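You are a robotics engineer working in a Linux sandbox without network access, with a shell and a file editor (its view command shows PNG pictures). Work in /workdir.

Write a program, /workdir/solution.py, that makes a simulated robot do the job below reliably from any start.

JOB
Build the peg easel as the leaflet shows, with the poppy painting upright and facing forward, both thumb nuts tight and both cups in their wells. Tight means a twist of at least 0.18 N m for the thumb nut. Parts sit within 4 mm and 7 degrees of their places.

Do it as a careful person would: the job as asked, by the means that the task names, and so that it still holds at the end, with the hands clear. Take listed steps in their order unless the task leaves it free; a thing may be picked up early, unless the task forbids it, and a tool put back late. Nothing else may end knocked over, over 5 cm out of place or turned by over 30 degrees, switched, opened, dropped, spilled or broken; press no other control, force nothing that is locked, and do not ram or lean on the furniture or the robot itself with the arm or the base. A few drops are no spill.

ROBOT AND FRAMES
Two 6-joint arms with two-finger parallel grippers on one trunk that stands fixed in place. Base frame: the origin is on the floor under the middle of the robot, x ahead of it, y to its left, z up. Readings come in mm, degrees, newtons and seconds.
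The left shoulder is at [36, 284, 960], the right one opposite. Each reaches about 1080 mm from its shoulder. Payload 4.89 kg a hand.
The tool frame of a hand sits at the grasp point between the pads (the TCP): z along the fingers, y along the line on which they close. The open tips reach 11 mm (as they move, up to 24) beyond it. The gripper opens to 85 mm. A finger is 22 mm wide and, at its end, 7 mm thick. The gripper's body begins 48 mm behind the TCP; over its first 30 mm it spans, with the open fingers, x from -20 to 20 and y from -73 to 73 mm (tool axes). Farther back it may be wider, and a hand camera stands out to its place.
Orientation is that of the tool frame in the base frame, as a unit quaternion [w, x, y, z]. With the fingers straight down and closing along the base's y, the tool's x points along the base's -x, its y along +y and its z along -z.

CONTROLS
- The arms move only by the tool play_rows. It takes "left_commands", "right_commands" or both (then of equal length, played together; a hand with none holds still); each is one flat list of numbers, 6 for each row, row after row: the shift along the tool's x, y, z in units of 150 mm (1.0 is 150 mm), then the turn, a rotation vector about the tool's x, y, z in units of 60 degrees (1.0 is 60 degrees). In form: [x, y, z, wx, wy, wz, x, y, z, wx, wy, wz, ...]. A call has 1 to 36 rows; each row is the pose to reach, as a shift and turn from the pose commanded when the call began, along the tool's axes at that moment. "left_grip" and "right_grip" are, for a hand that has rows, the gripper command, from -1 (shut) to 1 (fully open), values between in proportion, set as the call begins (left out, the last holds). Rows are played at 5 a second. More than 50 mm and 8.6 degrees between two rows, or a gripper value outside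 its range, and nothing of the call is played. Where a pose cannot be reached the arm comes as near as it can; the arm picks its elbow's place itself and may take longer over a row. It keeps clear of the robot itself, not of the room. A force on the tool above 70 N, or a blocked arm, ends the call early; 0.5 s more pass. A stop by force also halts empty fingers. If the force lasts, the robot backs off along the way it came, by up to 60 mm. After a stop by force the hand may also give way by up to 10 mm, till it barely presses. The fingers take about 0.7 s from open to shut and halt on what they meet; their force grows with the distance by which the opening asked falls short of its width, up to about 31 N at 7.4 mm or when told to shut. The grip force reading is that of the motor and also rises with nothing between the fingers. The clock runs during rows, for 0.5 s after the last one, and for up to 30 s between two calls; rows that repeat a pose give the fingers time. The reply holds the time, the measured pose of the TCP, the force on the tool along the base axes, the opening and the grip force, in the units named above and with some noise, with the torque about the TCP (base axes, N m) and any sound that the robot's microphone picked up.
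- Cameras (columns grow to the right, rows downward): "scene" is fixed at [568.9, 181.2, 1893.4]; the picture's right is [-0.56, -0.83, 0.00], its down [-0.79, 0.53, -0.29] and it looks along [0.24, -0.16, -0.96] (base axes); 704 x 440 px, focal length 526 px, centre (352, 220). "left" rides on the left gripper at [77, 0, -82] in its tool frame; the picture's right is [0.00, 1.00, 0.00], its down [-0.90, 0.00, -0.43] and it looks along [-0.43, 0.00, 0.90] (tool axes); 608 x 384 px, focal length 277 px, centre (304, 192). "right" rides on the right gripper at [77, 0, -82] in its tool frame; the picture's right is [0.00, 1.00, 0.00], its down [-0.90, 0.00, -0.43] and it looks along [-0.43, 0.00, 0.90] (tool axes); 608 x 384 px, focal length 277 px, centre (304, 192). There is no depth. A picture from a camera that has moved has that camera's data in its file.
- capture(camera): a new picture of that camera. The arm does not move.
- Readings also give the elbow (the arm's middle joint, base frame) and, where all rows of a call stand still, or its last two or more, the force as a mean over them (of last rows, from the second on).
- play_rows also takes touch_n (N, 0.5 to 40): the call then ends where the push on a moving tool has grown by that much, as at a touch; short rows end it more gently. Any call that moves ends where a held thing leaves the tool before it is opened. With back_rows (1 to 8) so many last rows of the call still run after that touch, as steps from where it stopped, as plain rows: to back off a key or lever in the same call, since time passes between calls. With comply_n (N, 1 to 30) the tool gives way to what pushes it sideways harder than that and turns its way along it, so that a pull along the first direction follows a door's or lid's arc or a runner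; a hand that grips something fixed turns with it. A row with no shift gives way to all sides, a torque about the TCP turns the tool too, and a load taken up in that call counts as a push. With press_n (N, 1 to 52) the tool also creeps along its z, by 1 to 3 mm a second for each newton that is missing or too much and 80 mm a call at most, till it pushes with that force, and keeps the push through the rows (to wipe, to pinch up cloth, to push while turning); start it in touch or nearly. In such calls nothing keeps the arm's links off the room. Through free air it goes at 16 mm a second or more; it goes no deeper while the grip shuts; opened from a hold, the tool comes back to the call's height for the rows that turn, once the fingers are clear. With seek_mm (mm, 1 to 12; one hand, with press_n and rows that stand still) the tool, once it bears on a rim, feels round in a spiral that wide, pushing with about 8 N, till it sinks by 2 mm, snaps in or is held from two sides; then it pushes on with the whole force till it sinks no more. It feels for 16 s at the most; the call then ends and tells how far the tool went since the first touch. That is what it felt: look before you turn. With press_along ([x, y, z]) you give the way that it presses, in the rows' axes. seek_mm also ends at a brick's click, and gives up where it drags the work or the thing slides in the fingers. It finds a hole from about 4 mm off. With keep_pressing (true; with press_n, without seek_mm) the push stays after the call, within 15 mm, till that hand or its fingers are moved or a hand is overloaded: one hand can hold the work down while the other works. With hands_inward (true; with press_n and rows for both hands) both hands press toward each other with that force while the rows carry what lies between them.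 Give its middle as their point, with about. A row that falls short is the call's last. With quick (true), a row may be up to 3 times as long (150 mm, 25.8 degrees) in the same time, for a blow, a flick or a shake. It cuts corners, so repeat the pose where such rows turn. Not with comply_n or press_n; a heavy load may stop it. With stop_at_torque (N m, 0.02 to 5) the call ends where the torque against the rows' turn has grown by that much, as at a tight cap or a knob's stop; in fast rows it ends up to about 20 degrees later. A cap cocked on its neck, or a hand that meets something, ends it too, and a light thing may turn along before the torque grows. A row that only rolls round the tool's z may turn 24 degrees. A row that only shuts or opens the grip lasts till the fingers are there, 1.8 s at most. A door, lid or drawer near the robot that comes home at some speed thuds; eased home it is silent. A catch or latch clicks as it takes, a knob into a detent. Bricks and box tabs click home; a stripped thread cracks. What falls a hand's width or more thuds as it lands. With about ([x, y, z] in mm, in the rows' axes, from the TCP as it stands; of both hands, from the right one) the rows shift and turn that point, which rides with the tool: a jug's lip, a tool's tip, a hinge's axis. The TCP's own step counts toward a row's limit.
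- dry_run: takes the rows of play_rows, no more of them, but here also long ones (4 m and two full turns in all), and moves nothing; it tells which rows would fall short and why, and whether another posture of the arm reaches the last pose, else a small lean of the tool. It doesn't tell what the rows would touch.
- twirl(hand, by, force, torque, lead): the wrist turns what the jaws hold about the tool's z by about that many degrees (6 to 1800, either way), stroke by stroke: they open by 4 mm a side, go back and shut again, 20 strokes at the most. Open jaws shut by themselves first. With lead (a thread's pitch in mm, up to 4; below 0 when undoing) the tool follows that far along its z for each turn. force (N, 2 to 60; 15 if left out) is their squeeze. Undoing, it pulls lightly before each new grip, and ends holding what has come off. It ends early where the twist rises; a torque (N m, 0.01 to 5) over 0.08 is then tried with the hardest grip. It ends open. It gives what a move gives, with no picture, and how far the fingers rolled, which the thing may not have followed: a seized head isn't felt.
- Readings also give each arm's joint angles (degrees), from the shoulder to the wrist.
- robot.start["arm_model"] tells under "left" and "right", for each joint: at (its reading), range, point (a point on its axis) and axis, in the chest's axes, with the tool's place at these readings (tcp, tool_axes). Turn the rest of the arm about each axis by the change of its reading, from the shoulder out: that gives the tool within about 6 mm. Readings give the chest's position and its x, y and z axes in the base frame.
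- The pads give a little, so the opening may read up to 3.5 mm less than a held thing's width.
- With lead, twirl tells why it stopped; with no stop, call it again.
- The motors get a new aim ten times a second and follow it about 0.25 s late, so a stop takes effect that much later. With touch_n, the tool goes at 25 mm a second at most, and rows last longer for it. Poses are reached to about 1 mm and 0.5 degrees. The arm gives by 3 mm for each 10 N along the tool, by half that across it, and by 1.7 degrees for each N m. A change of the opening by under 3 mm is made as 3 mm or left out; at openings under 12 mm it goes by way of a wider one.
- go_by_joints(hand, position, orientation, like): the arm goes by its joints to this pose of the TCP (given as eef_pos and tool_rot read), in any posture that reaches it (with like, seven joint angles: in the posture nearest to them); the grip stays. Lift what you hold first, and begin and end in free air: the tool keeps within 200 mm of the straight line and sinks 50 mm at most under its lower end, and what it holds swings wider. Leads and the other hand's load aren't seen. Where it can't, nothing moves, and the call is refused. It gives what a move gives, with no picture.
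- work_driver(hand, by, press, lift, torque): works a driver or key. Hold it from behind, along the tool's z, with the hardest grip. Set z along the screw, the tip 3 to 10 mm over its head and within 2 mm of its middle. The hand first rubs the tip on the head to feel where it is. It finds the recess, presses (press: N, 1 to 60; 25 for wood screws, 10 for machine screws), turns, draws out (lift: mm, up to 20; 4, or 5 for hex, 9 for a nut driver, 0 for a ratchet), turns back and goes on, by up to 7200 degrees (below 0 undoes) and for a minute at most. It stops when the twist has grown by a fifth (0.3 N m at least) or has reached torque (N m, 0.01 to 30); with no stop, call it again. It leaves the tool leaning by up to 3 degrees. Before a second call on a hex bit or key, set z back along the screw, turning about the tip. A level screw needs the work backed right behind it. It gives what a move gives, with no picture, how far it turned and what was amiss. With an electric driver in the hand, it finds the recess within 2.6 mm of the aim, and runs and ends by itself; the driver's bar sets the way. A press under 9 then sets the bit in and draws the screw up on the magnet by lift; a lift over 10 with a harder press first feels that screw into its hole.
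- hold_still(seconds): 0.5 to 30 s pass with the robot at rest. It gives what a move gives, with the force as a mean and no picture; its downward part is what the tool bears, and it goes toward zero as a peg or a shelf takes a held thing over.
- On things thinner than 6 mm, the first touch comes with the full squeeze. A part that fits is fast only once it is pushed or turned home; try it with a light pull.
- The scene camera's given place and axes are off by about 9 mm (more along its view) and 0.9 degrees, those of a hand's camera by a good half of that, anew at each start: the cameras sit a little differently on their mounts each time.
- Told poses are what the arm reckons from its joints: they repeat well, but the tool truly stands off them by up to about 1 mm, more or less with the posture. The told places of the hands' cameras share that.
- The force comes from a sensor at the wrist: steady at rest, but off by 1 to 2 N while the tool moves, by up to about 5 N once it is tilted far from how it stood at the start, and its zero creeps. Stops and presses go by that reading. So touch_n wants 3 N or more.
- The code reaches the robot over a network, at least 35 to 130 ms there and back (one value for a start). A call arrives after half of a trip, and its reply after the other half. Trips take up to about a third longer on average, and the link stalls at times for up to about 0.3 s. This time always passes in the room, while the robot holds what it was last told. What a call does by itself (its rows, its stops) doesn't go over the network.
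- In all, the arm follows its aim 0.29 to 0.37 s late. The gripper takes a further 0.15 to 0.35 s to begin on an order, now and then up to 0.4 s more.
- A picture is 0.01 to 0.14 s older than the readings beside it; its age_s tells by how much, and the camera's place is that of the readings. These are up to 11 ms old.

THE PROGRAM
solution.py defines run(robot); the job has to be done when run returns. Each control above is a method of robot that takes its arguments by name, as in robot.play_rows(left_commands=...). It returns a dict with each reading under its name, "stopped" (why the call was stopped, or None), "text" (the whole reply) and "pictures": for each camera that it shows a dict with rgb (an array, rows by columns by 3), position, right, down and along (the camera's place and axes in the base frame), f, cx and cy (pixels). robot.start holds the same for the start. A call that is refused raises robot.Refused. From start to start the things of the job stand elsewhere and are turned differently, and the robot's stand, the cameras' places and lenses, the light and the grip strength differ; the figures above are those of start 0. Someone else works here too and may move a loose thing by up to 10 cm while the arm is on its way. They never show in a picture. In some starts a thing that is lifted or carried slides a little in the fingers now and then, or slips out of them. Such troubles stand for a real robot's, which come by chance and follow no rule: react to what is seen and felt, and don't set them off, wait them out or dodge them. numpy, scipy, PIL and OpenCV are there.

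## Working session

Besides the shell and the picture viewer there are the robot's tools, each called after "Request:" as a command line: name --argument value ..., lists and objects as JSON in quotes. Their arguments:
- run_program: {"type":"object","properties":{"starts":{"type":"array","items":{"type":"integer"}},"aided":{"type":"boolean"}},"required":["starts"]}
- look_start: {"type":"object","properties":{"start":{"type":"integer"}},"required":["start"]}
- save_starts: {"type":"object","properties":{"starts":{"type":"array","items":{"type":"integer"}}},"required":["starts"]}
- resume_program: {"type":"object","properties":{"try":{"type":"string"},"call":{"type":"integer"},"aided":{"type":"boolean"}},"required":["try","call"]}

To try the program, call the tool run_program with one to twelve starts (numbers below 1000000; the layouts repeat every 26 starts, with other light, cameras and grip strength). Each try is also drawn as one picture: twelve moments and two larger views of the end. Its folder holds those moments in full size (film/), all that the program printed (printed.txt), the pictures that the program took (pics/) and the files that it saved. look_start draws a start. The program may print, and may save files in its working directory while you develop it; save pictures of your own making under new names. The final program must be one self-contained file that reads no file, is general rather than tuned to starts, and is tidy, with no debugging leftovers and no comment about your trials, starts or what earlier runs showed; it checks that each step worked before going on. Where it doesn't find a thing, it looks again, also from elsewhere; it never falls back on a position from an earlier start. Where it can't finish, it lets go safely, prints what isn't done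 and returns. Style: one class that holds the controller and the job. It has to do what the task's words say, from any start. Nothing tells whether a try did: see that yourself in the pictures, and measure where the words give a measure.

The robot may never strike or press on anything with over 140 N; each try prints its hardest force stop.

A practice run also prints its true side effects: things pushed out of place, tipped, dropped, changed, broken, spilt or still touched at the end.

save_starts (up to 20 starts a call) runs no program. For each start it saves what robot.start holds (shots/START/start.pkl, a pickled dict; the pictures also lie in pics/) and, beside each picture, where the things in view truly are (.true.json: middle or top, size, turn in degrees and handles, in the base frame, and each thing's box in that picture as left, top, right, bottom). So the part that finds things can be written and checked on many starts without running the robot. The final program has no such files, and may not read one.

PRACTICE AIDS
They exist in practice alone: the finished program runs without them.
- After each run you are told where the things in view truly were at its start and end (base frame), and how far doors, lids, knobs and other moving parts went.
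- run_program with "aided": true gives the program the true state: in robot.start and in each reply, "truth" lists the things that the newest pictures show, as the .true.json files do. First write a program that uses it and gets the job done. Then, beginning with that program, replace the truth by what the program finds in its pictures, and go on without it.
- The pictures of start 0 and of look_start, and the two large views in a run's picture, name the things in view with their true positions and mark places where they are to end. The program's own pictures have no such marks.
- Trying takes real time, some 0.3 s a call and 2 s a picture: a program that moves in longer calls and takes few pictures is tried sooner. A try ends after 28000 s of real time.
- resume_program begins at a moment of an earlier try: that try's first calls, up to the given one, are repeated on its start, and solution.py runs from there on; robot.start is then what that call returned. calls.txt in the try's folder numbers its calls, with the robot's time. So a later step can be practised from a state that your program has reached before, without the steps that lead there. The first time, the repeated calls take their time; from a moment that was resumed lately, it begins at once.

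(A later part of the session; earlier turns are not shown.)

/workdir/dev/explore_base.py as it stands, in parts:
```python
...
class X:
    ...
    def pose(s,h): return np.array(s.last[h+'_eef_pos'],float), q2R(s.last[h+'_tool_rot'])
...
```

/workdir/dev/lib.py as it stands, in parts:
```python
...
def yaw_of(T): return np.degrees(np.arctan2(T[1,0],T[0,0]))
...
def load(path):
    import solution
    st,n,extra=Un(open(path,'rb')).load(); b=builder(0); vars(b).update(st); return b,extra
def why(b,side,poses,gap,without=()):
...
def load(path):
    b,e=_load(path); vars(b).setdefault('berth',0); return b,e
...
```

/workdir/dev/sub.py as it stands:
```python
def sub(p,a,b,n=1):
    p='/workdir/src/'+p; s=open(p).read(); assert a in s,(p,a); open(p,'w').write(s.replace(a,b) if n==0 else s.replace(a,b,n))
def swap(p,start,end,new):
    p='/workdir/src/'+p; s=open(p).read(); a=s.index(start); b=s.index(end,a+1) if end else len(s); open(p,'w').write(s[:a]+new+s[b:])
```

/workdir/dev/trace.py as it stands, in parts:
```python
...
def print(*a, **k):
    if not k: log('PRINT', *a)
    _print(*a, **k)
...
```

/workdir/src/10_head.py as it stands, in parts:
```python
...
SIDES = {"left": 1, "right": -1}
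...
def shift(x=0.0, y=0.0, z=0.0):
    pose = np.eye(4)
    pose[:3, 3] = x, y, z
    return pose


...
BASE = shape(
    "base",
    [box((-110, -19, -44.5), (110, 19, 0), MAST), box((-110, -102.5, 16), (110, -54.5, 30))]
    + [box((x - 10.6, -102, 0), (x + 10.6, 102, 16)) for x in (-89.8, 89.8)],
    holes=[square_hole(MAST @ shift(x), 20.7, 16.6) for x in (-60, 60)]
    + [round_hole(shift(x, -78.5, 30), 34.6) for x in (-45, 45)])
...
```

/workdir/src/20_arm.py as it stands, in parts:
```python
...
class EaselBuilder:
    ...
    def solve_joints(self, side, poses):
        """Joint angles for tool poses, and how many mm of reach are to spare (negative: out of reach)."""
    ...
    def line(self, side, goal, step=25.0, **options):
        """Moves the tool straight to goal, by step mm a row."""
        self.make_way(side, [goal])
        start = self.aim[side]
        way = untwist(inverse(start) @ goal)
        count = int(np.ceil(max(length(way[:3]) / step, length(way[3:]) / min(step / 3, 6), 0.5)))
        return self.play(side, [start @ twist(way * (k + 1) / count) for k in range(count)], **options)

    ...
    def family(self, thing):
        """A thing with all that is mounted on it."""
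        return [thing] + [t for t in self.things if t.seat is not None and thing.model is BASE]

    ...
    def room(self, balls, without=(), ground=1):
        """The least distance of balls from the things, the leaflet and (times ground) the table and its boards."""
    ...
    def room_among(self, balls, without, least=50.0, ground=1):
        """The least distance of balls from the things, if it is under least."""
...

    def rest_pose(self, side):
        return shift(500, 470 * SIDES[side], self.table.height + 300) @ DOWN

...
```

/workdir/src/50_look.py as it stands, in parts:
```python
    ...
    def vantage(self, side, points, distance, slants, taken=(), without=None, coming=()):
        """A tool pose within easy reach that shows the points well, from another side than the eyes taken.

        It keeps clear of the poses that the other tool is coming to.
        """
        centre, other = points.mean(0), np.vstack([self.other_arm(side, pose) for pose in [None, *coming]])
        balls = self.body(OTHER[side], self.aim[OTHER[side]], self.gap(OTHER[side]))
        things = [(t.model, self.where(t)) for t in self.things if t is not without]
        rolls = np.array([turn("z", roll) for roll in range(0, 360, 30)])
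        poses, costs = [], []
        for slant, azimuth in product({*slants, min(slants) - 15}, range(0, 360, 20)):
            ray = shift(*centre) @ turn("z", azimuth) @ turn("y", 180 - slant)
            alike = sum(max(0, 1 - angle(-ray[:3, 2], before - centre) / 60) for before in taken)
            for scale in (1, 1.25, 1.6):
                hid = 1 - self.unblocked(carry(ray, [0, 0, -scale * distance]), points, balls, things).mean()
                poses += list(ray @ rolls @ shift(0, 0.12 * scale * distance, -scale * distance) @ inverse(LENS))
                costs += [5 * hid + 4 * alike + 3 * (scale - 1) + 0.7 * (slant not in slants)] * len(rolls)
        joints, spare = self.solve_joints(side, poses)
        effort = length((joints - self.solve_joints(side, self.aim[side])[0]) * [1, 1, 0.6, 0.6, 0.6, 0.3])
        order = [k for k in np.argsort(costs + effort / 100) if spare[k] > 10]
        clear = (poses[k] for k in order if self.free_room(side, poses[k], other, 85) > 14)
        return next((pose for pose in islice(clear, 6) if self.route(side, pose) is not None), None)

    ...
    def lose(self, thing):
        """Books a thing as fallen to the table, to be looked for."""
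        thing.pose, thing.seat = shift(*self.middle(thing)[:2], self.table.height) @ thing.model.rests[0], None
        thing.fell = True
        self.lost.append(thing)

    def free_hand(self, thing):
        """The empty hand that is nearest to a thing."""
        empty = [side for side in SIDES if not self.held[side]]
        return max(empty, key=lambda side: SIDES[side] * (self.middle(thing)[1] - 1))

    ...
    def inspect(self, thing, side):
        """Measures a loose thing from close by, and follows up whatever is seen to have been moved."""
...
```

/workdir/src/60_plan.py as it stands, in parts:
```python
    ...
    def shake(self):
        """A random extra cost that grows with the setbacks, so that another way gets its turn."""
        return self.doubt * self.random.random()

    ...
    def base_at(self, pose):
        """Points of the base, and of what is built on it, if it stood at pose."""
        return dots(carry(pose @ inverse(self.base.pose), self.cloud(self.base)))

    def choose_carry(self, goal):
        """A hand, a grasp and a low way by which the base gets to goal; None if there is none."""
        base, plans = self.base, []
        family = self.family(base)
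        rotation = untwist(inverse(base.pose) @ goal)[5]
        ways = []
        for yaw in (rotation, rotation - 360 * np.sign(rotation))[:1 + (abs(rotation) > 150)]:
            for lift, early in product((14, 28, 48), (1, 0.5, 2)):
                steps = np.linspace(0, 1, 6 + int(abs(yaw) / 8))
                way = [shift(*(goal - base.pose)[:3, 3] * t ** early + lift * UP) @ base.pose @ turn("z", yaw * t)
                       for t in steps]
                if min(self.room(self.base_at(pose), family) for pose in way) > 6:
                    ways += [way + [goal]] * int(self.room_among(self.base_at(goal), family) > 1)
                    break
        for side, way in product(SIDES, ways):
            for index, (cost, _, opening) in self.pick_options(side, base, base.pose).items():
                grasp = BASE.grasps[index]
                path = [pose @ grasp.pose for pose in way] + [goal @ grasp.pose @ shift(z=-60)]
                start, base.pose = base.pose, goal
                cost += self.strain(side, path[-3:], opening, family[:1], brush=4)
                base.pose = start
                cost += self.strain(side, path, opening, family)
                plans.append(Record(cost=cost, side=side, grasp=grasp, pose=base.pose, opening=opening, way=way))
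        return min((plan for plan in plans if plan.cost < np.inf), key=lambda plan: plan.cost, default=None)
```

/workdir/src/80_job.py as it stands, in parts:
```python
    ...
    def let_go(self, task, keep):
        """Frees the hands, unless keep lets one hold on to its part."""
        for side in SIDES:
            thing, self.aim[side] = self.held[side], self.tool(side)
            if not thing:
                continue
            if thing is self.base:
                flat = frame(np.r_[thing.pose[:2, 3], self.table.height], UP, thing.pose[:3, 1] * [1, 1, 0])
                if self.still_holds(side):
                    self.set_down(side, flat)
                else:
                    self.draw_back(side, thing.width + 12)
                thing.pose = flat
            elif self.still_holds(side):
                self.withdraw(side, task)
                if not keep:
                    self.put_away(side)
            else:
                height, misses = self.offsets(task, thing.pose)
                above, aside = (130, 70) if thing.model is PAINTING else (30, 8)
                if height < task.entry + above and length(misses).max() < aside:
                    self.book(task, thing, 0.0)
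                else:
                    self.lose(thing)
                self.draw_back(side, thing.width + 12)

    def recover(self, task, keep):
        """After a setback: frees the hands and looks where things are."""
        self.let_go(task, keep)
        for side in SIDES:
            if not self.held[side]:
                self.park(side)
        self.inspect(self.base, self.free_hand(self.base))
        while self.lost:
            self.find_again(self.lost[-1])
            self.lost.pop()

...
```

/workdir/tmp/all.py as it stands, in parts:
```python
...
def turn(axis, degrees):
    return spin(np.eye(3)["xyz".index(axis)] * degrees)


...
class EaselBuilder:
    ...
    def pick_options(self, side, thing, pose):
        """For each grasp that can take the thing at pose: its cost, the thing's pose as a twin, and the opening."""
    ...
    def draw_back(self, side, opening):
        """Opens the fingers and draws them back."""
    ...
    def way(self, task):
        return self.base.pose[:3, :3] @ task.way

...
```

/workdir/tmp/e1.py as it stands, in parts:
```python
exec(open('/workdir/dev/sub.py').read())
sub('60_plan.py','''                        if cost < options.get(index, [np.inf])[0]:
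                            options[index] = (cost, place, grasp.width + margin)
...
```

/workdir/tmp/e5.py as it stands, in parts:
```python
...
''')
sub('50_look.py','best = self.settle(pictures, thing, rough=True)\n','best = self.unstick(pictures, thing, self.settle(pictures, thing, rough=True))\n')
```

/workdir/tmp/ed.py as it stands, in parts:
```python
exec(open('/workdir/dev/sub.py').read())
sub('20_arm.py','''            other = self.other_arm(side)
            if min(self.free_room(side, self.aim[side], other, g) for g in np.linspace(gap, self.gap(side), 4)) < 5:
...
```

```bash
cd /workdir; ls runs/081_start2068 runs/081_start2068/film | grep -v "^o0\|pkl" | head -40; cat runs/081_start2068/printed.txt | tail -20; cat tmp/sheet.py; ls runs/081_start2068/pics | tail -12
```

```text
runs/081_start2068:
calls.txt
film
film.png
log.txt
pics
printed.txt
solution.py

runs/081_start2068/film:
00_0s.png
01_28s.png
02_96s.png
03_127s.png
04_161s.png
05_228s.png
06_286s.png
07_396s.png
08_502s.png
09_622s.png
10_856s.png
11_859s.png
Setback: the base was stopped on its way.
Setback: the base was stopped on its way.
Setback: the right hand fell short of its goal.
Setback: the right hand fell short of its goal.
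Setback: the right hand fell short of its goal.
Setback: the right hand fell short of its goal.
Setback: the right hand fell short of its goal.
Setback: the right hand fell short of its goal.
Setback: the right hand fell short of its goal.
Cannot go on: too many setbacks.
Cannot go on: the right hand fell short of its goal.
Not done: ledge, painting, holder, rail, nut, nut, cup, cup
import sys,glob,cv2,numpy as np
run,lo,hi=sys.argv[1],int(sys.argv[2]),int(sys.argv[3]); side=sys.argv[4] if len(sys.argv)>4 else ''
cols=int(sys.argv[5]) if len(sys.argv)>5 else 5
ims=[]
for f in sorted(glob.glob(f'/workdir/runs/{run}/pics/*{side}.png'),key=lambda f:int(f.split('/')[-1].split('_')[0])):
    n=int(f.split('/')[-1].split('_')[0])
    if lo<=n<=hi and 'scene' not in f:
        w=1520//cols; im=cv2.resize(cv2.imread(f),(w,w*384//608),interpolation=cv2.INTER_AREA); cv2.putText(im,f.split('/')[-1][:-4],(4,14),0,.5,(0,255,255),1); ims.append(im)
while len(ims)%cols: ims.append(np.zeros_like(ims[0]))
cv2.imwrite('/workdir/tmp/v1.png',np.vstack([np.hstack(ims[i:i+cols]) for i in range(0,len(ims),cols)])); print(len(ims))
399_right.json
399_right.png
415_right.json
415_right.png
423_right.json
423_right.png
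432_right.json
432_right.png
440_right.json
440_right.png
446_scene.json
446_scene.png
```

View /workdir/runs/081_start2068/film.png

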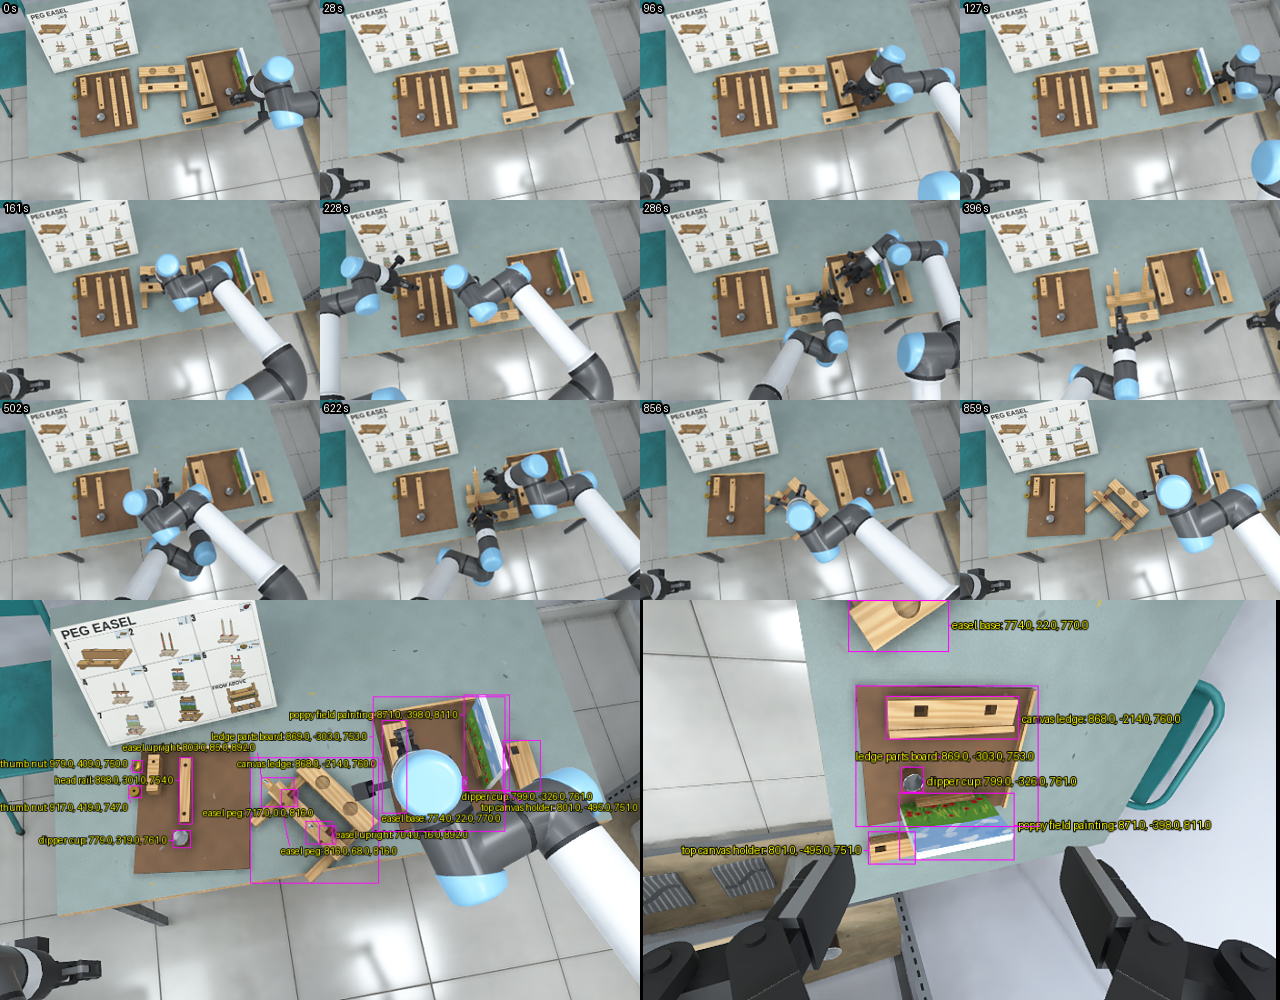

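```bash
cd /workdir; export OMP_NUM_THREADS=1 OPENBLAS_NUM_THREADS=1; grep -v "^\[[0-9]*\]     [lr] " runs/081_start2060/log.txt | head -40 | cut -c1-200; ls runs/081_start2060/*.pkl | head; cat > tmp/car2.py <<'E'
exec(open('/workdir/dev/lib.py').read())
b,_=load(sorted(glob.glob('/workdir/runs/081_start2060/c*_move.pkl'))[2]); base=b.base; goal=b.site
print(base.pose[:3,3],yaw_of(base.pose),goal[:3,3],yaw_of(goal),b.table)
for side in SIDES:
    print(side,b.pick_options(side,base,base.pose).keys())
    for k,g in enumerate(BASE.grasps):
        tool=base.pose@g.pose
        print('  ',k,tool[:3,3].round(),tool[:3,2],why(b,side,[tool,tool@shift(z=-20),tool@shift(z=-60),shift(z=40)@tool],g.width+7,[base]))
E
python3 tmp/car2.py; grep -n "def pinches" -A22 src/10_head.py
```

```text
[0] survey; known []
[28] stock namespace(height=740.0, near=np.float64(610.1225364090456), far=np.float64(980.1225364090456)) [array([-1.21,  5.02,  5.52,  0.44, -0.08,  0.39]), array([-0.33,  0.46,  2.75,  0.49, -0.51, 
[28] === move base
[33] inspect right base [866.42 -31.34 770.12] yaw 86.3 tilt 0.0 like 0.97 2
[33] grasp right base cost 2.7 open 52 tip [ 0.    8.36 25.66] z [ 0.   -0.21 -0.98] x [1. 0. 0.] 
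[36]   last look base [0.06 0.97 0.98] points 416
[36] SETBACK in grasp : the base is no longer where it was
[36] PRINT Setback: the base is no longer where it was.
[42] FIND AGAIN base [867.21 -30.39 771.59] yaw 87.3 tilt 0.0
[48]   found base [962.65 -30.46 769.24] yaw 86.5 tilt 0.0
[53] inspect right base [962.46 -30.6  770.15] yaw 86.6 tilt 0.0 like 0.96 2
[53] === move base
[58] inspect right base [962.38 -30.56 770.28] yaw 86.6 tilt 0.1 like 0.94 2
[58] MAKE ROOM
[62] inspect right ledge [ 809.88 -215.8   760.69] yaw -0.0 tilt 0.1 like 0.83 2
[62] grasp right ledge cost 0.6 open 68 tip [-92.01   0.     6.26] z [ 0.34  0.   -0.94] x [-0.94  0.   -0.34] 
[65]   last look ledge [0.96 0.88 0.76] points 210
[70]   grip like 0.92 change [-0.93  0.13  0.19  0.21 -0.33  0.08]
[73]   grip like 0.93 change [-0.09  0.08  0.12  0.12 -0.    0.01]
[77] === move base
[84] inspect right base [962.47 -30.05 769.62] yaw 86.6 tilt 0.1 like 0.97 2
[84] MAKE ROOM
[89] inspect left upright [813.25 148.14 752.69] yaw -90.2 tilt 90.4 like 0.89 2
[89] grasp left upright cost 0.7 open 34 tip [ 0.   5.5 65. ] z [0. 1. 0.] x [ 0.  0. -1.] 
[96]   last look upright [0.97 0.9  0.89] points 134
[101]   grip like 0.95 change [ 0.62 -0.13 -0.69 -0.11 -0.57  0.16]
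[104]   grip like 0.91 change [-0.64  0.08  0.22 -0.02 -0.13 -0.  ]
[108] === move base
[113] inspect right base [962.26 -30.46 769.87] yaw 86.6 tilt 0.0 like 0.97 2
[113] MAKE ROOM
[118] inspect right holder [ 854.82 -305.77  758.23] yaw -0.1 tilt 1.8 like 0.95 2
[118] grasp right holder cost 0.8 open 68 tip [0. 0. 3.] z [ 0.  0. -1.] x [-1.  0. -0.] 
[121]   last look holder [0.96 0.97 0.98] points 186
[126]   grip like 0.73 change [-0.22  0.16  0.51 -0.71  0.22  0.14]
[128]   grip like 0.76 change [ 0.02  0.04  0.05 -0.75  0.11 -0.02]
[132] === move base
[137] inspect right base [962.68 -30.17 769.51] yaw 86.6 tilt 0.0 like 0.97 2
[137] MAKE ROOM
[142] inspect right holder [ 839.95 -270.44  757.85] yaw -0.1 tilt 0.0 like 0.97 2
[142] grasp right holder cost 0.4 open 68 tip [0. 0. 3.] z [ 0.  0. -1.] x [-1.  0. -0.] 
runs/081_start2060/c0028_move.pkl
runs/081_start2060/c0028_stock.pkl
runs/081_start2060/c0036_recover.pkl
runs/081_start2060/c0053_move.pkl
runs/081_start2060/c0077_move.pkl
runs/081_start2060/c0108_move.pkl
runs/081_start2060/c0132_move.pkl
runs/081_start2060/c0156_recover.pkl
runs/081_start2060/c0166_move.pkl
runs/081_start2060/c0190_move.pkl
[962.09 -30.53 740.8 ] 86.55812045218173 [758.12 -54.05 740.  ] -89.99999999999999 namespace(height=740.0, near=np.float64(610.1225364090456), far=np.float64(980.1225364090456))
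left dict_keys([6, 7])
   0 [949. -30. 788.] [ 0.21 -0.01 -0.98] reach [-99. -99. -99. -99.] [ 20.  87.   0.  98.  93. 106.]
   1 [949. -30. 788.] [ 0.21 -0.01 -0.98] reach [-99. -99. -99. -99.] [ 20.  87.   0.  98.  93. -74.]
   2 [949. -27. 791.] [ 0.18 -0.27 -0.95] reach [-99.  -2.   6. -99.] [ 16.  88.   0. 103.  78. 103.]
   3 [949. -27. 791.] [ 0.18 -0.27 -0.95] reach [-99.  -2.   6. -99.] [ 16.  88.   0. 103.  78. -77.]
   4 [949. -33. 791.] [ 0.21  0.25 -0.95] reach [-99. -99. -99. -99.] [ 24.  87.   0.  93. 108. 111.]
   5 [949. -33. 791.] [ 0.21  0.25 -0.95] reach [-99. -99. -99. -99.] [ 24.  87.   0.  93. 108. -69.]
   6 [949. -23. 791.] [ 0.15 -0.51 -0.85] (np.float64(91.8), 'upright', 0, array([ -44.,    0., -102.]), np.float64(29.0))
   7 [949. -23. 791.] [ 0.15 -0.51 -0.85] (np.float64(60.2), 'upright', 0, array([ 84.,  -7., -98.]), np.float64(23.0))
   8 [948. -36. 791.] [ 0.21  0.49 -0.85] reach [-99. -99. -99. -99.] [ 27.  87.   0.  85. 122. 117.]
   9 [948. -36. 791.] [ 0.21  0.49 -0.85] reach [-99. -99. -99. -99.] [ 27.  87.   0.  85. 122. -63.]
   10 [1040.  -35.  772.] [-0.  0. -1.] reach [-99. -99. -99. -99.] [ 18.  87.   0.  87.  90. 104.]
   11 [1040.  -35.  772.] [-0.  0. -1.] reach [-99. -99. -99. -99.] [ 18.  87.   0.  87.  90. -76.]
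   12 [1041.  -32.  774.] [-0.02 -0.26 -0.97] reach [-99. -99. -99. -99.] [ 14.  87.   0.  90.  75. 101.]
   13 [1041.  -32.  774.] [-0.02 -0.26 -0.97] reach [-99. -99. -99. -99.] [ 14.  87.   0.  90.  75. -79.]
   14 [1040.  -38.  774.] [ 0.01  0.26 -0.97] reach [-99. -99. -99. -99.] [ 21.  87.   0.  82. 104. 108.]
   15 [1040.  -38.  774.] [ 0.01  0.26 -0.97] reach [-99. -99. -99. -99.] [ 21.  87.   0.  82. 104. -72.]
   16 [1041.  -30.  774.] [-0.03 -0.5  -0.87] reach [-99. -99. -99. -99.] [11. 89.  0. 93. 60. 99.]
   17 [1041.  -30.  774.] [-0.03 -0.5  -0.87] reach [-99. -99. -99. -99.] [ 11.  89.   0.  93.  60. -81.]
   18 [1040.  -41.  774.] [ 0.03  0.5  -0.87] reach [-99. -99. -99. -99.] [ 24.  88.   0.  76. 118. 113.]
   19 [1040.  -41.  774.] [ 0.03  0.5  -0.87] reach [-99. -99. -99. -99.] [ 24.  88.   0.  76. 118. -67.]
   20 [1041.  -27.  773.] [-0.04 -0.71 -0.71] reach [-99. -99. -99. -99.] [ 8. 91.  0. 96. 45. 97.]
   21 [1041.  -27.  773.] [-0.04 -0.71 -0.71] reach [-99. -99. -99. -99.] [  8.  91.   0.  96.  45. -83.]
   22 [1040.  -43.  773.] [ 0.04  0.71 -0.71] reach [-99. -99. -99. -99.] [ 27.  89.   0.  67. 131. 121.]
   23 [1040.  -43.  773.] [ 0.04  0.71 -0.71] reach [-99. -99. -99. -99.] [ 27.  89.   0.  67. 131. -59.]
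right dict_keys([4, 5, 8, 9])
   0 [949. -30. 788.] [ 0.21 -0.01 -0.98] reach [-99. -99.  -1. -99.] [ 17.  87.   0.  98.  94. -70.]
   1 [949. -30. 788.] [ 0.21 -0.01 -0.98] reach [-99. -99.  -1. -99.] [ 17.  87.   0.  98.  94. 110.]
   2 [949. -27. 791.] [ 0.18 -0.27 -0.95] reach [-99. -99. -99. -99.] [ 21.  87.   0.  91. 108. -65.]
   3 [949. -27. 791.] [ 0.18 -0.27 -0.95] reach [-99. -99. -99. -99.] [ 21.  87.   0.  91. 108. 115.]
   4 [949. -33. 791.] [ 0.21  0.25 -0.95] (np.float64(97.7), 'painting', 0, array([ 179.,   52., -273.]), np.float64(70.0))
   5 [949. -33. 791.] [ 0.21  0.25 -0.95] (np.float64(97.7), 'painting', 0, array([-179.,  -52., -273.]), np.float64(70.0))
   6 [949. -23. 791.] [ 0.15 -0.51 -0.85] reach [-99. -99. -99. -99.] [ 24.  87.   0.  83. 122. -58.]
   7 [949. -23. 791.] [ 0.15 -0.51 -0.85] reach [-99. -99. -99. -99.] [ 24.  87.   0.  83. 122. 122.]
   8 [948. -36. 791.] [ 0.21  0.49 -0.85] (np.float64(39.1), 'painting', 0, array([ 163.,   64., -314.]), np.float64(70.0))
   9 [948. -36. 791.] [ 0.21  0.49 -0.85] (np.float64(39.1), 'painting', 0, array([-163.,  -64., -314.]), np.float64(70.0))
   10 [1040.  -35.  772.] [-0.  0. -1.] reach [-99. -99. -99. -99.] [ 14.  87.   0.  87.  90. -72.]
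   11 [1040.  -35.  772.] [-0.  0. -1.] reach [-99. -99. -99. -99.] [ 14.  87.   0.  87.  90. 108.]
   12 [1041.  -32.  774.] [-0.02 -0.26 -0.97] reach [-99. -99. -99. -99.] [ 17.  87.   0.  81. 104. -68.]
   13 [1041.  -32.  774.] [-0.02 -0.26 -0.97] reach [-99. -99. -99. -99.] [ 17.  87.   0.  81. 104. 112.]
   14 [1040.  -38.  774.] [ 0.01  0.26 -0.97] reach [-99. -99. -99. -99.] [ 11.  87.   0.  91.  75. -75.]
   15 [1040.  -38.  774.] [ 0.01  0.26 -0.97] reach [-99. -99. -99. -99.] [ 11.  87.   0.  91.  75. 105.]
   16 [1041.  -30.  774.] [-0.03 -0.5  -0.87] reach [-99. -99. -99. -99.] [ 20.  87.   0.  74. 117. -63.]
   17 [1041.  -30.  774.] [-0.03 -0.5  -0.87] reach [-99. -99. -99. -99.] [ 20.  87.   0.  74. 117. 117.]
   18 [1040.  -41.  774.] [ 0.03  0.5  -0.87] reach [-99. -99. -99. -99.] [  7.  89.   0.  95.  61. -78.]
   19 [1040.  -41.  774.] [ 0.03  0.5  -0.87] reach [-99. -99. -99. -99.] [  7.  89.   0.  95.  61. 102.]
   20 [1041.  -27.  773.] [-0.04 -0.71 -0.71] reach [-99. -99. -99. -99.] [ 23.  89.   0.  65. 129. -55.]
   21 [1041.  -27.  773.] [-0.04 -0.71 -0.71] reach [-99. -99. -99. -99.] [ 23.  89.   0.  65. 129. 125.]
   22 [1040.  -43.  773.] [ 0.04  0.71 -0.71] reach [-99. -99. -99. -99.] [  4.  92.   0.  99.  45. -79.]
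   23 [1040.  -43.  773.] [ 0.04  0.71 -0.71] reach [-99. -99. -99. -99.] [  4.  92.   0.  99.  45. 101.]
314:def pinches(place, width, depth, spots, tilts):
315-    """Grasps on a bar along place's x whose top is at place; spots and tilts map values to their costs."""
316-    grasps = []
317-    for spot, spot_cost in spots.items():
318-        for tilt, tilt_cost in tilts.items():
319-            sin = np.sin(np.radians(tilt))
320-            point = [spot - min(depth, 20) / 2 * sin, 0, 11 * abs(sin) - depth]
321-            grasps += pinch(point, tilt, width, place, spot_cost + tilt_cost)
322-    return grasps
323-
324-
325-def leaning(*tilts, each=0.03):
326-    return {sign * tilt: each * tilt for tilt in tilts for sign in (1, -1)}
327-
328-
329-# ---------------------------------------------------------------- the kit
330-
331-LEAN = 12.0
332-MAST = shift(0, 14.6, 55) @ turn("x", -LEAN)
333-FOOTPRINT = np.array([110.0, 103.0, 300.0])
334-SOCKET_DEPTH = 36.0
335-UPRIGHT_DEPTH, PEG_HEAD = 16.0, 17.4
336-BOARD_THICKNESS = 6.0
```

```bash
cd /workdir; export OMP_NUM_THREADS=1 OPENBLAS_NUM_THREADS=1; cat > tmp/e.py <<'E'
exec(open('/workdir/dev/sub.py').read())
sub('60_plan.py','''                if min(self.room(self.base_at(pose), family) for pose in way) > 6:
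''','''                clouds = [self.base_at(pose) for pose in way]
                rooms = [self.room(cloud, self.things) for cloud in clouds]
                if self.room_among(np.vstack(clouds), family) > 6 and min(rooms) > min(6, rooms[0] - 5):
''')
sub('80_job.py','''                    self.draw_back(side, thing.width + 12)
                thing.pose = flat
''','''                    self.lost.append(thing)
                    self.draw_back(side, thing.width + 12)
                    self.rise(side)
                thing.pose = flat
''')
sub('80_job.py','''        self.inspect(self.base, self.free_hand(self.base))
        while self.lost:
''','''        if not any(thing is self.base for thing in self.lost):
            self.inspect(self.base, self.free_hand(self.base))
        while self.lost:
''')
sub('20_arm.py','''    def rest_pose(self, side):
''','''    def rise(self, side):
        """Lifts a hand straight up, over the height of the easel if it reaches that far."""
        for height in (340, 300, 260, 200):
            goal = shift(z=self.table.height + height - self.aim[side][2, 3]) @ self.aim[side]
            if self.solve_joints(side, goal)[1] > 0:
                return self.line(side, goal)

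    def rest_pose(self, side):
''')
sub('50_look.py','''        order = [k for k in np.argsort(costs + effort / 100) if spare[k] > 10]
''','''        order = [k for k in np.argsort(costs + effort / 100 + [self.shake() for _ in poses]) if spare[k] > 10]
''')
E
python3 tmp/e.py; cat > tmp/car2.py <<'E'
exec(open('/workdir/dev/lib.py').read())
for ck in ('c0053','c0077'):
    b,_=load(f'/workdir/runs/081_start2060/{ck}_move.pkl'); base=b.base; goal=b.site
    print(base.pose[:3,3],yaw_of(base.pose),goal[:3,3],yaw_of(goal),b.table, b.room_among(b.base_at(goal), b.family(base)))
    for yaw in (0,90,-90,180):
        p=b.choose_carry(goal@turn('z',yaw)); print(yaw,p and (p.side,p.cost,p.way[1][:3,3]))
E
python3 tmp/car2.py; grep -n "def dots" -A3 src/*.py;  grep -v "^\[[0-9]*\]     [lr] " runs/081_start2054/log.txt | awk -F'[][]' '$2>=560 && $2<=860' | grep -v "stroke\|back t\|fit base\|grip" | cut -c1-170 | awk '!(/pegs/ && $0~prev) {print} {if(/pegs/){prev="xxxx"}}' | head -120
```

```text
[962.19 -30.58 740.68] 86.56124652954072 [758.12 -54.05 740.  ] -89.99999999999999 namespace(height=740.0, near=np.float64(610.1225364090456), far=np.float64(980.1225364090456)) 11.204268512049868
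0 ('right', np.float64(5.670885423992296), array([954.63, -31.45, 788.65]))
90 ('right', np.float64(4.149848836087704), array([948.59, -32.15, 788.63]))
-90 ('right', np.float64(4.544173279605673), array([949.44, -32.05, 788.63]))
180 ('right', np.float64(4.49044045662513), array([921.38, -35.28, 754.54]))
[962.09 -30.53 740.8 ] 86.55812045218173 [758.12 -54.05 740.  ] -89.99999999999999 namespace(height=740.0, near=np.float64(610.1225364090456), far=np.float64(980.1225364090456)) 11.204268512049914
0 ('right', np.float64(5.749821807546996), array([954.54, -31.4 , 768.77]))
90 ('right', np.float64(4.321380381798576), array([909.43, -36.6 , 754.6 ]))
-90 ('right', np.float64(4.643346612757932), array([949.34, -32.  , 754.75]))
180 ('right', np.float64(4.481936520833165), array([921.3 , -35.23, 754.64]))
src/10_head.py:99:def dots(points):
src/10_head.py-100-    """Points as balls: rows of centre and radius."""
src/10_head.py-101-    return np.c_[points, np.zeros(len(points))]
src/10_head.py-102-
[565]      pegs 1144.6 [[58.7, -3.4, 55.6], [-61.4, -3.4, 55.7]]
[565] inspect left nut [947.9  403.41 746.75] yaw -0.0 tilt 1.6 like 0.72 3
[565] grasp left nut cost 2.8 open 40 tip [0. 0. 3.] z [ 0.  0. -1.] x [-1.  0. -0.] 
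[569]      pegs 1154.7 [[58.7, -3.4, 55.6], [-61.4, -3.4, 55.7]]
[569]   last look nut [0.83 0.72 0.83 0.83] points 55
[574]      pegs 1161.4 [[58.7, -3.4, 55.6], [-61.4, -3.4, 55.7]]
[579]      pegs 1175.5 [[58.7, -3.4, 55.6], [-61.4, -3.4, 55.7]]
[581]      pegs 1180.4 [[58.7, -3.4, 55.6], [-61.4, -3.4, 55.7]]
[582]      pegs 1180.4 [[58.7, -3.4, 55.6], [-61.4, -3.4, 55.7]]
[588]      pegs 1195.8 [[59.2, -2.6, 55.7], [-60.9, -2.4, 55.9]]
[589]      pegs 1195.8 [[59.2, -2.6, 55.7], [-60.9, -2.4, 55.9]]
[592]      pegs 1200.1 [[61.2, 3.1, 57.3], [-58.8, -1.6, 56.1]]
[593]      pegs 1200.1 [[61.2, 3.1, 57.3], [-58.8, -1.6, 56.1]]
[596]      pegs 1203.8 [[61.0, 2.9, 57.4], [-59.0, -1.5, 56.1]]
[597]      pegs 1203.8 [[61.0, 2.9, 57.4], [-59.0, -1.5, 56.1]]
[600]      pegs 1207.3 [[60.9, 3.2, 57.5], [-59.1, -1.6, 56.2]]
[601]      pegs 1207.3 [[60.9, 3.2, 57.5], [-59.1, -1.6, 56.2]]
[604]      pegs 1210.9 [[59.2, -2.0, 56.6], [-60.9, -2.4, 56.0]]
[605]      pegs 1210.9 [[59.2, -2.0, 56.6], [-60.9, -2.4, 56.0]]
[605]   aligned [ 1.22  1.49 -2.9   0.25 -1.5   1.45]
[645]   entered False 12.9
[648]      pegs 1283.5 [[60.2, -0.5, 56.8], [-58.8, -3.4, 54.8]]
[649]      pegs 1283.5 [[60.2, -0.5, 56.8], [-58.8, -3.4, 54.8]]
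[656]      pegs 1301.0 [[59.1, -3.8, 56.9], [-60.0, -3.6, 55.7]]
[657]      pegs 1301.0 [[59.1, -3.8, 56.9], [-60.0, -3.6, 55.7]]
[660]      pegs 1304.8 [[59.1, -4.3, 57.0], [-60.0, -4.0, 55.8]]
[661]      pegs 1304.8 [[59.1, -4.3, 57.0], [-60.0, -4.0, 55.8]]
[664]      pegs 1308.4 [[59.0, -4.1, 56.3], [-60.1, -3.8, 55.4]]
[665]      pegs 1308.4 [[59.0, -4.1, 56.3], [-60.1, -3.8, 55.4]]
[665]   aligned [-0.04 -0.09  0.14 -0.4  -0.13 -0.09]
[667]   entered True 7.5
[672]      pegs 1322.9 [[59.1, -4.0, 56.2], [-61.1, -3.8, 55.3]]
[675]      pegs 1329.6 [[59.1, -4.0, 56.2], [-61.1, -3.8, 55.3]]
[675] EXAMINED nut like 0.8 height 6.7 miss [0.3] lean 1.6 not home
[675]     TRUE thumb nut [734.0, -64.0, 1023.0] -50.0 12 on mast [-60.4  -0.7 269.4]
[675]     TRUE thumb nut [882.0, 384.0, 747.0] 45.0 3 on mast [392.  -72.9 -28.9]
[684]      pegs 1356.5 [[59.1, -8.8, 55.9], [-61.0, -7.9, 55.4]]
[685]      pegs 1356.5 [[59.1, -8.8, 55.9], [-61.0, -7.9, 55.4]]
[710]   tightened True t 1446.8
[713]      pegs 1450.4 [[59.1, -6.6, 56.2], [-60.9, -8.3, 56.0]]
[716]      pegs 1456.0 [[59.1, -6.6, 56.2], [-60.9, -8.3, 56.0]]
[716] EXAMINED nut like 0.85 height 0.1 miss [1.1] lean 2.4 HOME
[716]     TRUE thumb nut [736.0, -64.0, 1017.0] -63.0 12 on mast [-60.5  -1.2 262.6]
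[716]     TRUE thumb nut [882.0, 384.0, 747.0] 45.0 3 on mast [392.1 -72.8 -28.9]
[720]      pegs 1466.0 [[59.1, -7.6, 55.7], [-60.9, -8.8, 55.6]]
[723]      pegs 1471.6 [[59.1, -7.6, 55.7], [-60.9, -8.8, 55.6]]
[723] EXAMINED peg like 0.53 height 2.2 miss [1.3] lean 4.1 HOME
[723]     TRUE easel peg [789.0, 54.0, 816.0] 97.0 82 on mast [61.3 -4.8 57.2]
[723]     TRUE easel peg [786.0, -66.0, 816.0] -99.0 83 on mast [-58.8  -6.3  56.8]
[723] PULL
[725]   SHORT right [ 500. -470. 1040.] (np.float64(3.116087290176992), np.float64(0.4583637915082043))
[733]      pegs 1497.2 [[61.3, -4.8, 57.2], [-58.8, -6.3, 56.8]]
[734]      pegs 1497.2 [[61.3, -4.8, 57.2], [-58.8, -6.3, 56.8]]
[753]      pegs 1533.7 [[59.0, -2.3, 56.2], [-60.8, -8.3, 56.5]]
[755]      pegs 1536.9 [[59.0, -2.3, 56.2], [-60.8, -8.3, 56.5]]
[755] EXAMINED peg like 0.54 height 0.6 miss [0.4] lean 1.6 HOME
[755]     TRUE easel peg [785.0, 54.0, 815.0] 98.0 78 on mast [60.6 -2.4 56.7]
[755]     TRUE easel peg [786.0, -66.0, 816.0] -98.0 83 on mast [-59.4  -6.9  56.6]
[759]      pegs 1546.3 [[60.6, -2.4, 56.7], [-59.4, -6.9, 56.6]]
[763]      pegs 1554.9 [[60.6, -2.4, 56.7], [-59.4, -6.9, 56.6]]
[763] EXAMINED peg like 0.55 height 4.0 miss [0.7] lean 2.8 not home
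[763]     TRUE easel peg [785.0, 54.0, 815.0] 98.0 78 on mast [58.9 -4.9 55.5]
[763]     TRUE easel peg [786.0, -66.0, 816.0] -98.0 83 on mast [-61.   -9.2  56.2]
[763] PULL
[774]      pegs 1582.7 [[58.9, -4.9, 55.5], [-61.0, -9.2, 56.2]]
[775]      pegs 1582.7 [[58.9, -4.9, 55.5], [-61.0, -9.2, 56.2]]
[794]      pegs 1619.4 [[59.8, -4.0, 54.2], [-47.3, -84.0, -5.9]]
[796]      pegs 1624.1 [[59.8, -4.0, 54.2], [-47.3, -84.0, -5.9]]
[800]      pegs 1633.7 [[58.5, -6.1, 55.4], [-49.5, -84.6, -5.0]]
[804]      pegs 1642.3 [[58.5, -6.1, 55.4], [-49.5, -84.6, -5.0]]
[804] EXAMINED peg GONE
[804]     TRUE easel peg [787.0, 54.0, 815.0] 96.0 80 on mast [58.6 -6.1 55.3]
[804]     TRUE easel peg [875.0, -55.0, 772.0] -119.0 63 on mast [-49.5 -84.6  -5. ]
[806]      pegs 1647.5 [[58.6, -6.1, 55.3], [-49.5, -84.6, -5.0]]
[810]      pegs 1657.0 [[58.6, -6.1, 55.3], [-49.5, -84.6, -5.0]]
[810] EXAMINED painting like 0.75 height -3.9 miss [2.3 2.1] lean 4.0 HOME
[810]     TRUE poppy field painting [779.0, -8.0, 904.0] 90.0 12 on mast [ -3.  -14.9 144.2]
[810]   aside -2.7 True
[810]     TRUE canvas ledge [788.0, -6.0, 834.0] 90.0 12 on mast [-1.5 -9.  73.9]
[810]     TRUE top canvas holder [759.0, -6.0, 969.0] 91.0 12 on mast [ -0.8  -9.  212. ]
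[810] NUDGE -2.7
[819]      pegs 1675.9 [[59.4, -3.2, 55.3], [-49.9, -81.4, -5.8]]
[822]      pegs 1683.3 [[59.4, -3.2, 55.3], [-49.9, -81.4, -5.8]]
[822] EXAMINED painting like 0.79 height -3.5 miss [3.1 2.7] lean 3.7 not home
[822]     TRUE poppy field painting [779.0, -7.0, 904.0] 90.0 12 on mast [ -1.7 -14.9 143.9]
[822]   aside -1.9 True
[822]     TRUE canvas ledge [788.0, -6.0, 834.0] 90.0 12 on mast [-1.  -9.  73.6]
[822]     TRUE top canvas holder [759.0, -6.0, 969.0] 91.0 12 on mast [ -0.7  -9.  211.7]
[822] === install nut t 1683.3 real 2606
[825]      pegs 1690.8 [[59.9, -3.0, 55.1], [-48.8, -81.8, -6.2]]
[828]      pegs 1696.6 [[59.9, -3.0, 55.1], [-48.8, -81.8, -6.2]]
[830]      pegs 1699.9 [[59.9, -3.0, 55.1], [-48.8, -81.8, -6.2]]
[830] FIND AGAIN cup [703.03 284.75 759.75] yaw -0.4 tilt 20.5
[832]      pegs 1703.8 [[59.9, -3.0, 55.1], [-48.8, -81.8, -6.2]]
[835]      pegs 1709.3 [[59.9, -3.0, 55.1], [-48.8, -81.8, -6.2]]
[837]      pegs 1713.3 [[59.9, -3.0, 55.1], [-48.8, -81.8, -6.2]]
[837]   found cup [703.27 284.51 759.97] yaw 1.1 tilt 19.9
[837] inspect left nut [882.45 383.08 747.47] yaw 0.1 tilt 4.8 like 0.71 3
[837] grasp left nut cost 3.3 open 40 tip [0. 0. 3.] z [ 0.  0. -1.] x [-1.  0. -0.] 
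[841]      pegs 1722.1 [[59.9, -3.0, 55.1], [-48.8, -81.8, -6.2]]
[841]   last look nut [0.84 0.83 0.49 0.86] points 56
[846]      pegs 1728.7 [[59.9, -3.0, 55.1], [-48.8, -81.8, -6.2]]
[849]      pegs 1735.6 [[59.9, -3.0, 55.1], [-48.8, -81.8, -6.2]]
[855]      pegs 1750.3 [[59.9, -3.0, 55.1], [-48.8, -81.8, -6.2]]
[856]      pegs 1750.3 [[59.9, -3.0, 55.1], [-48.8, -81.8, -6.2]]
```

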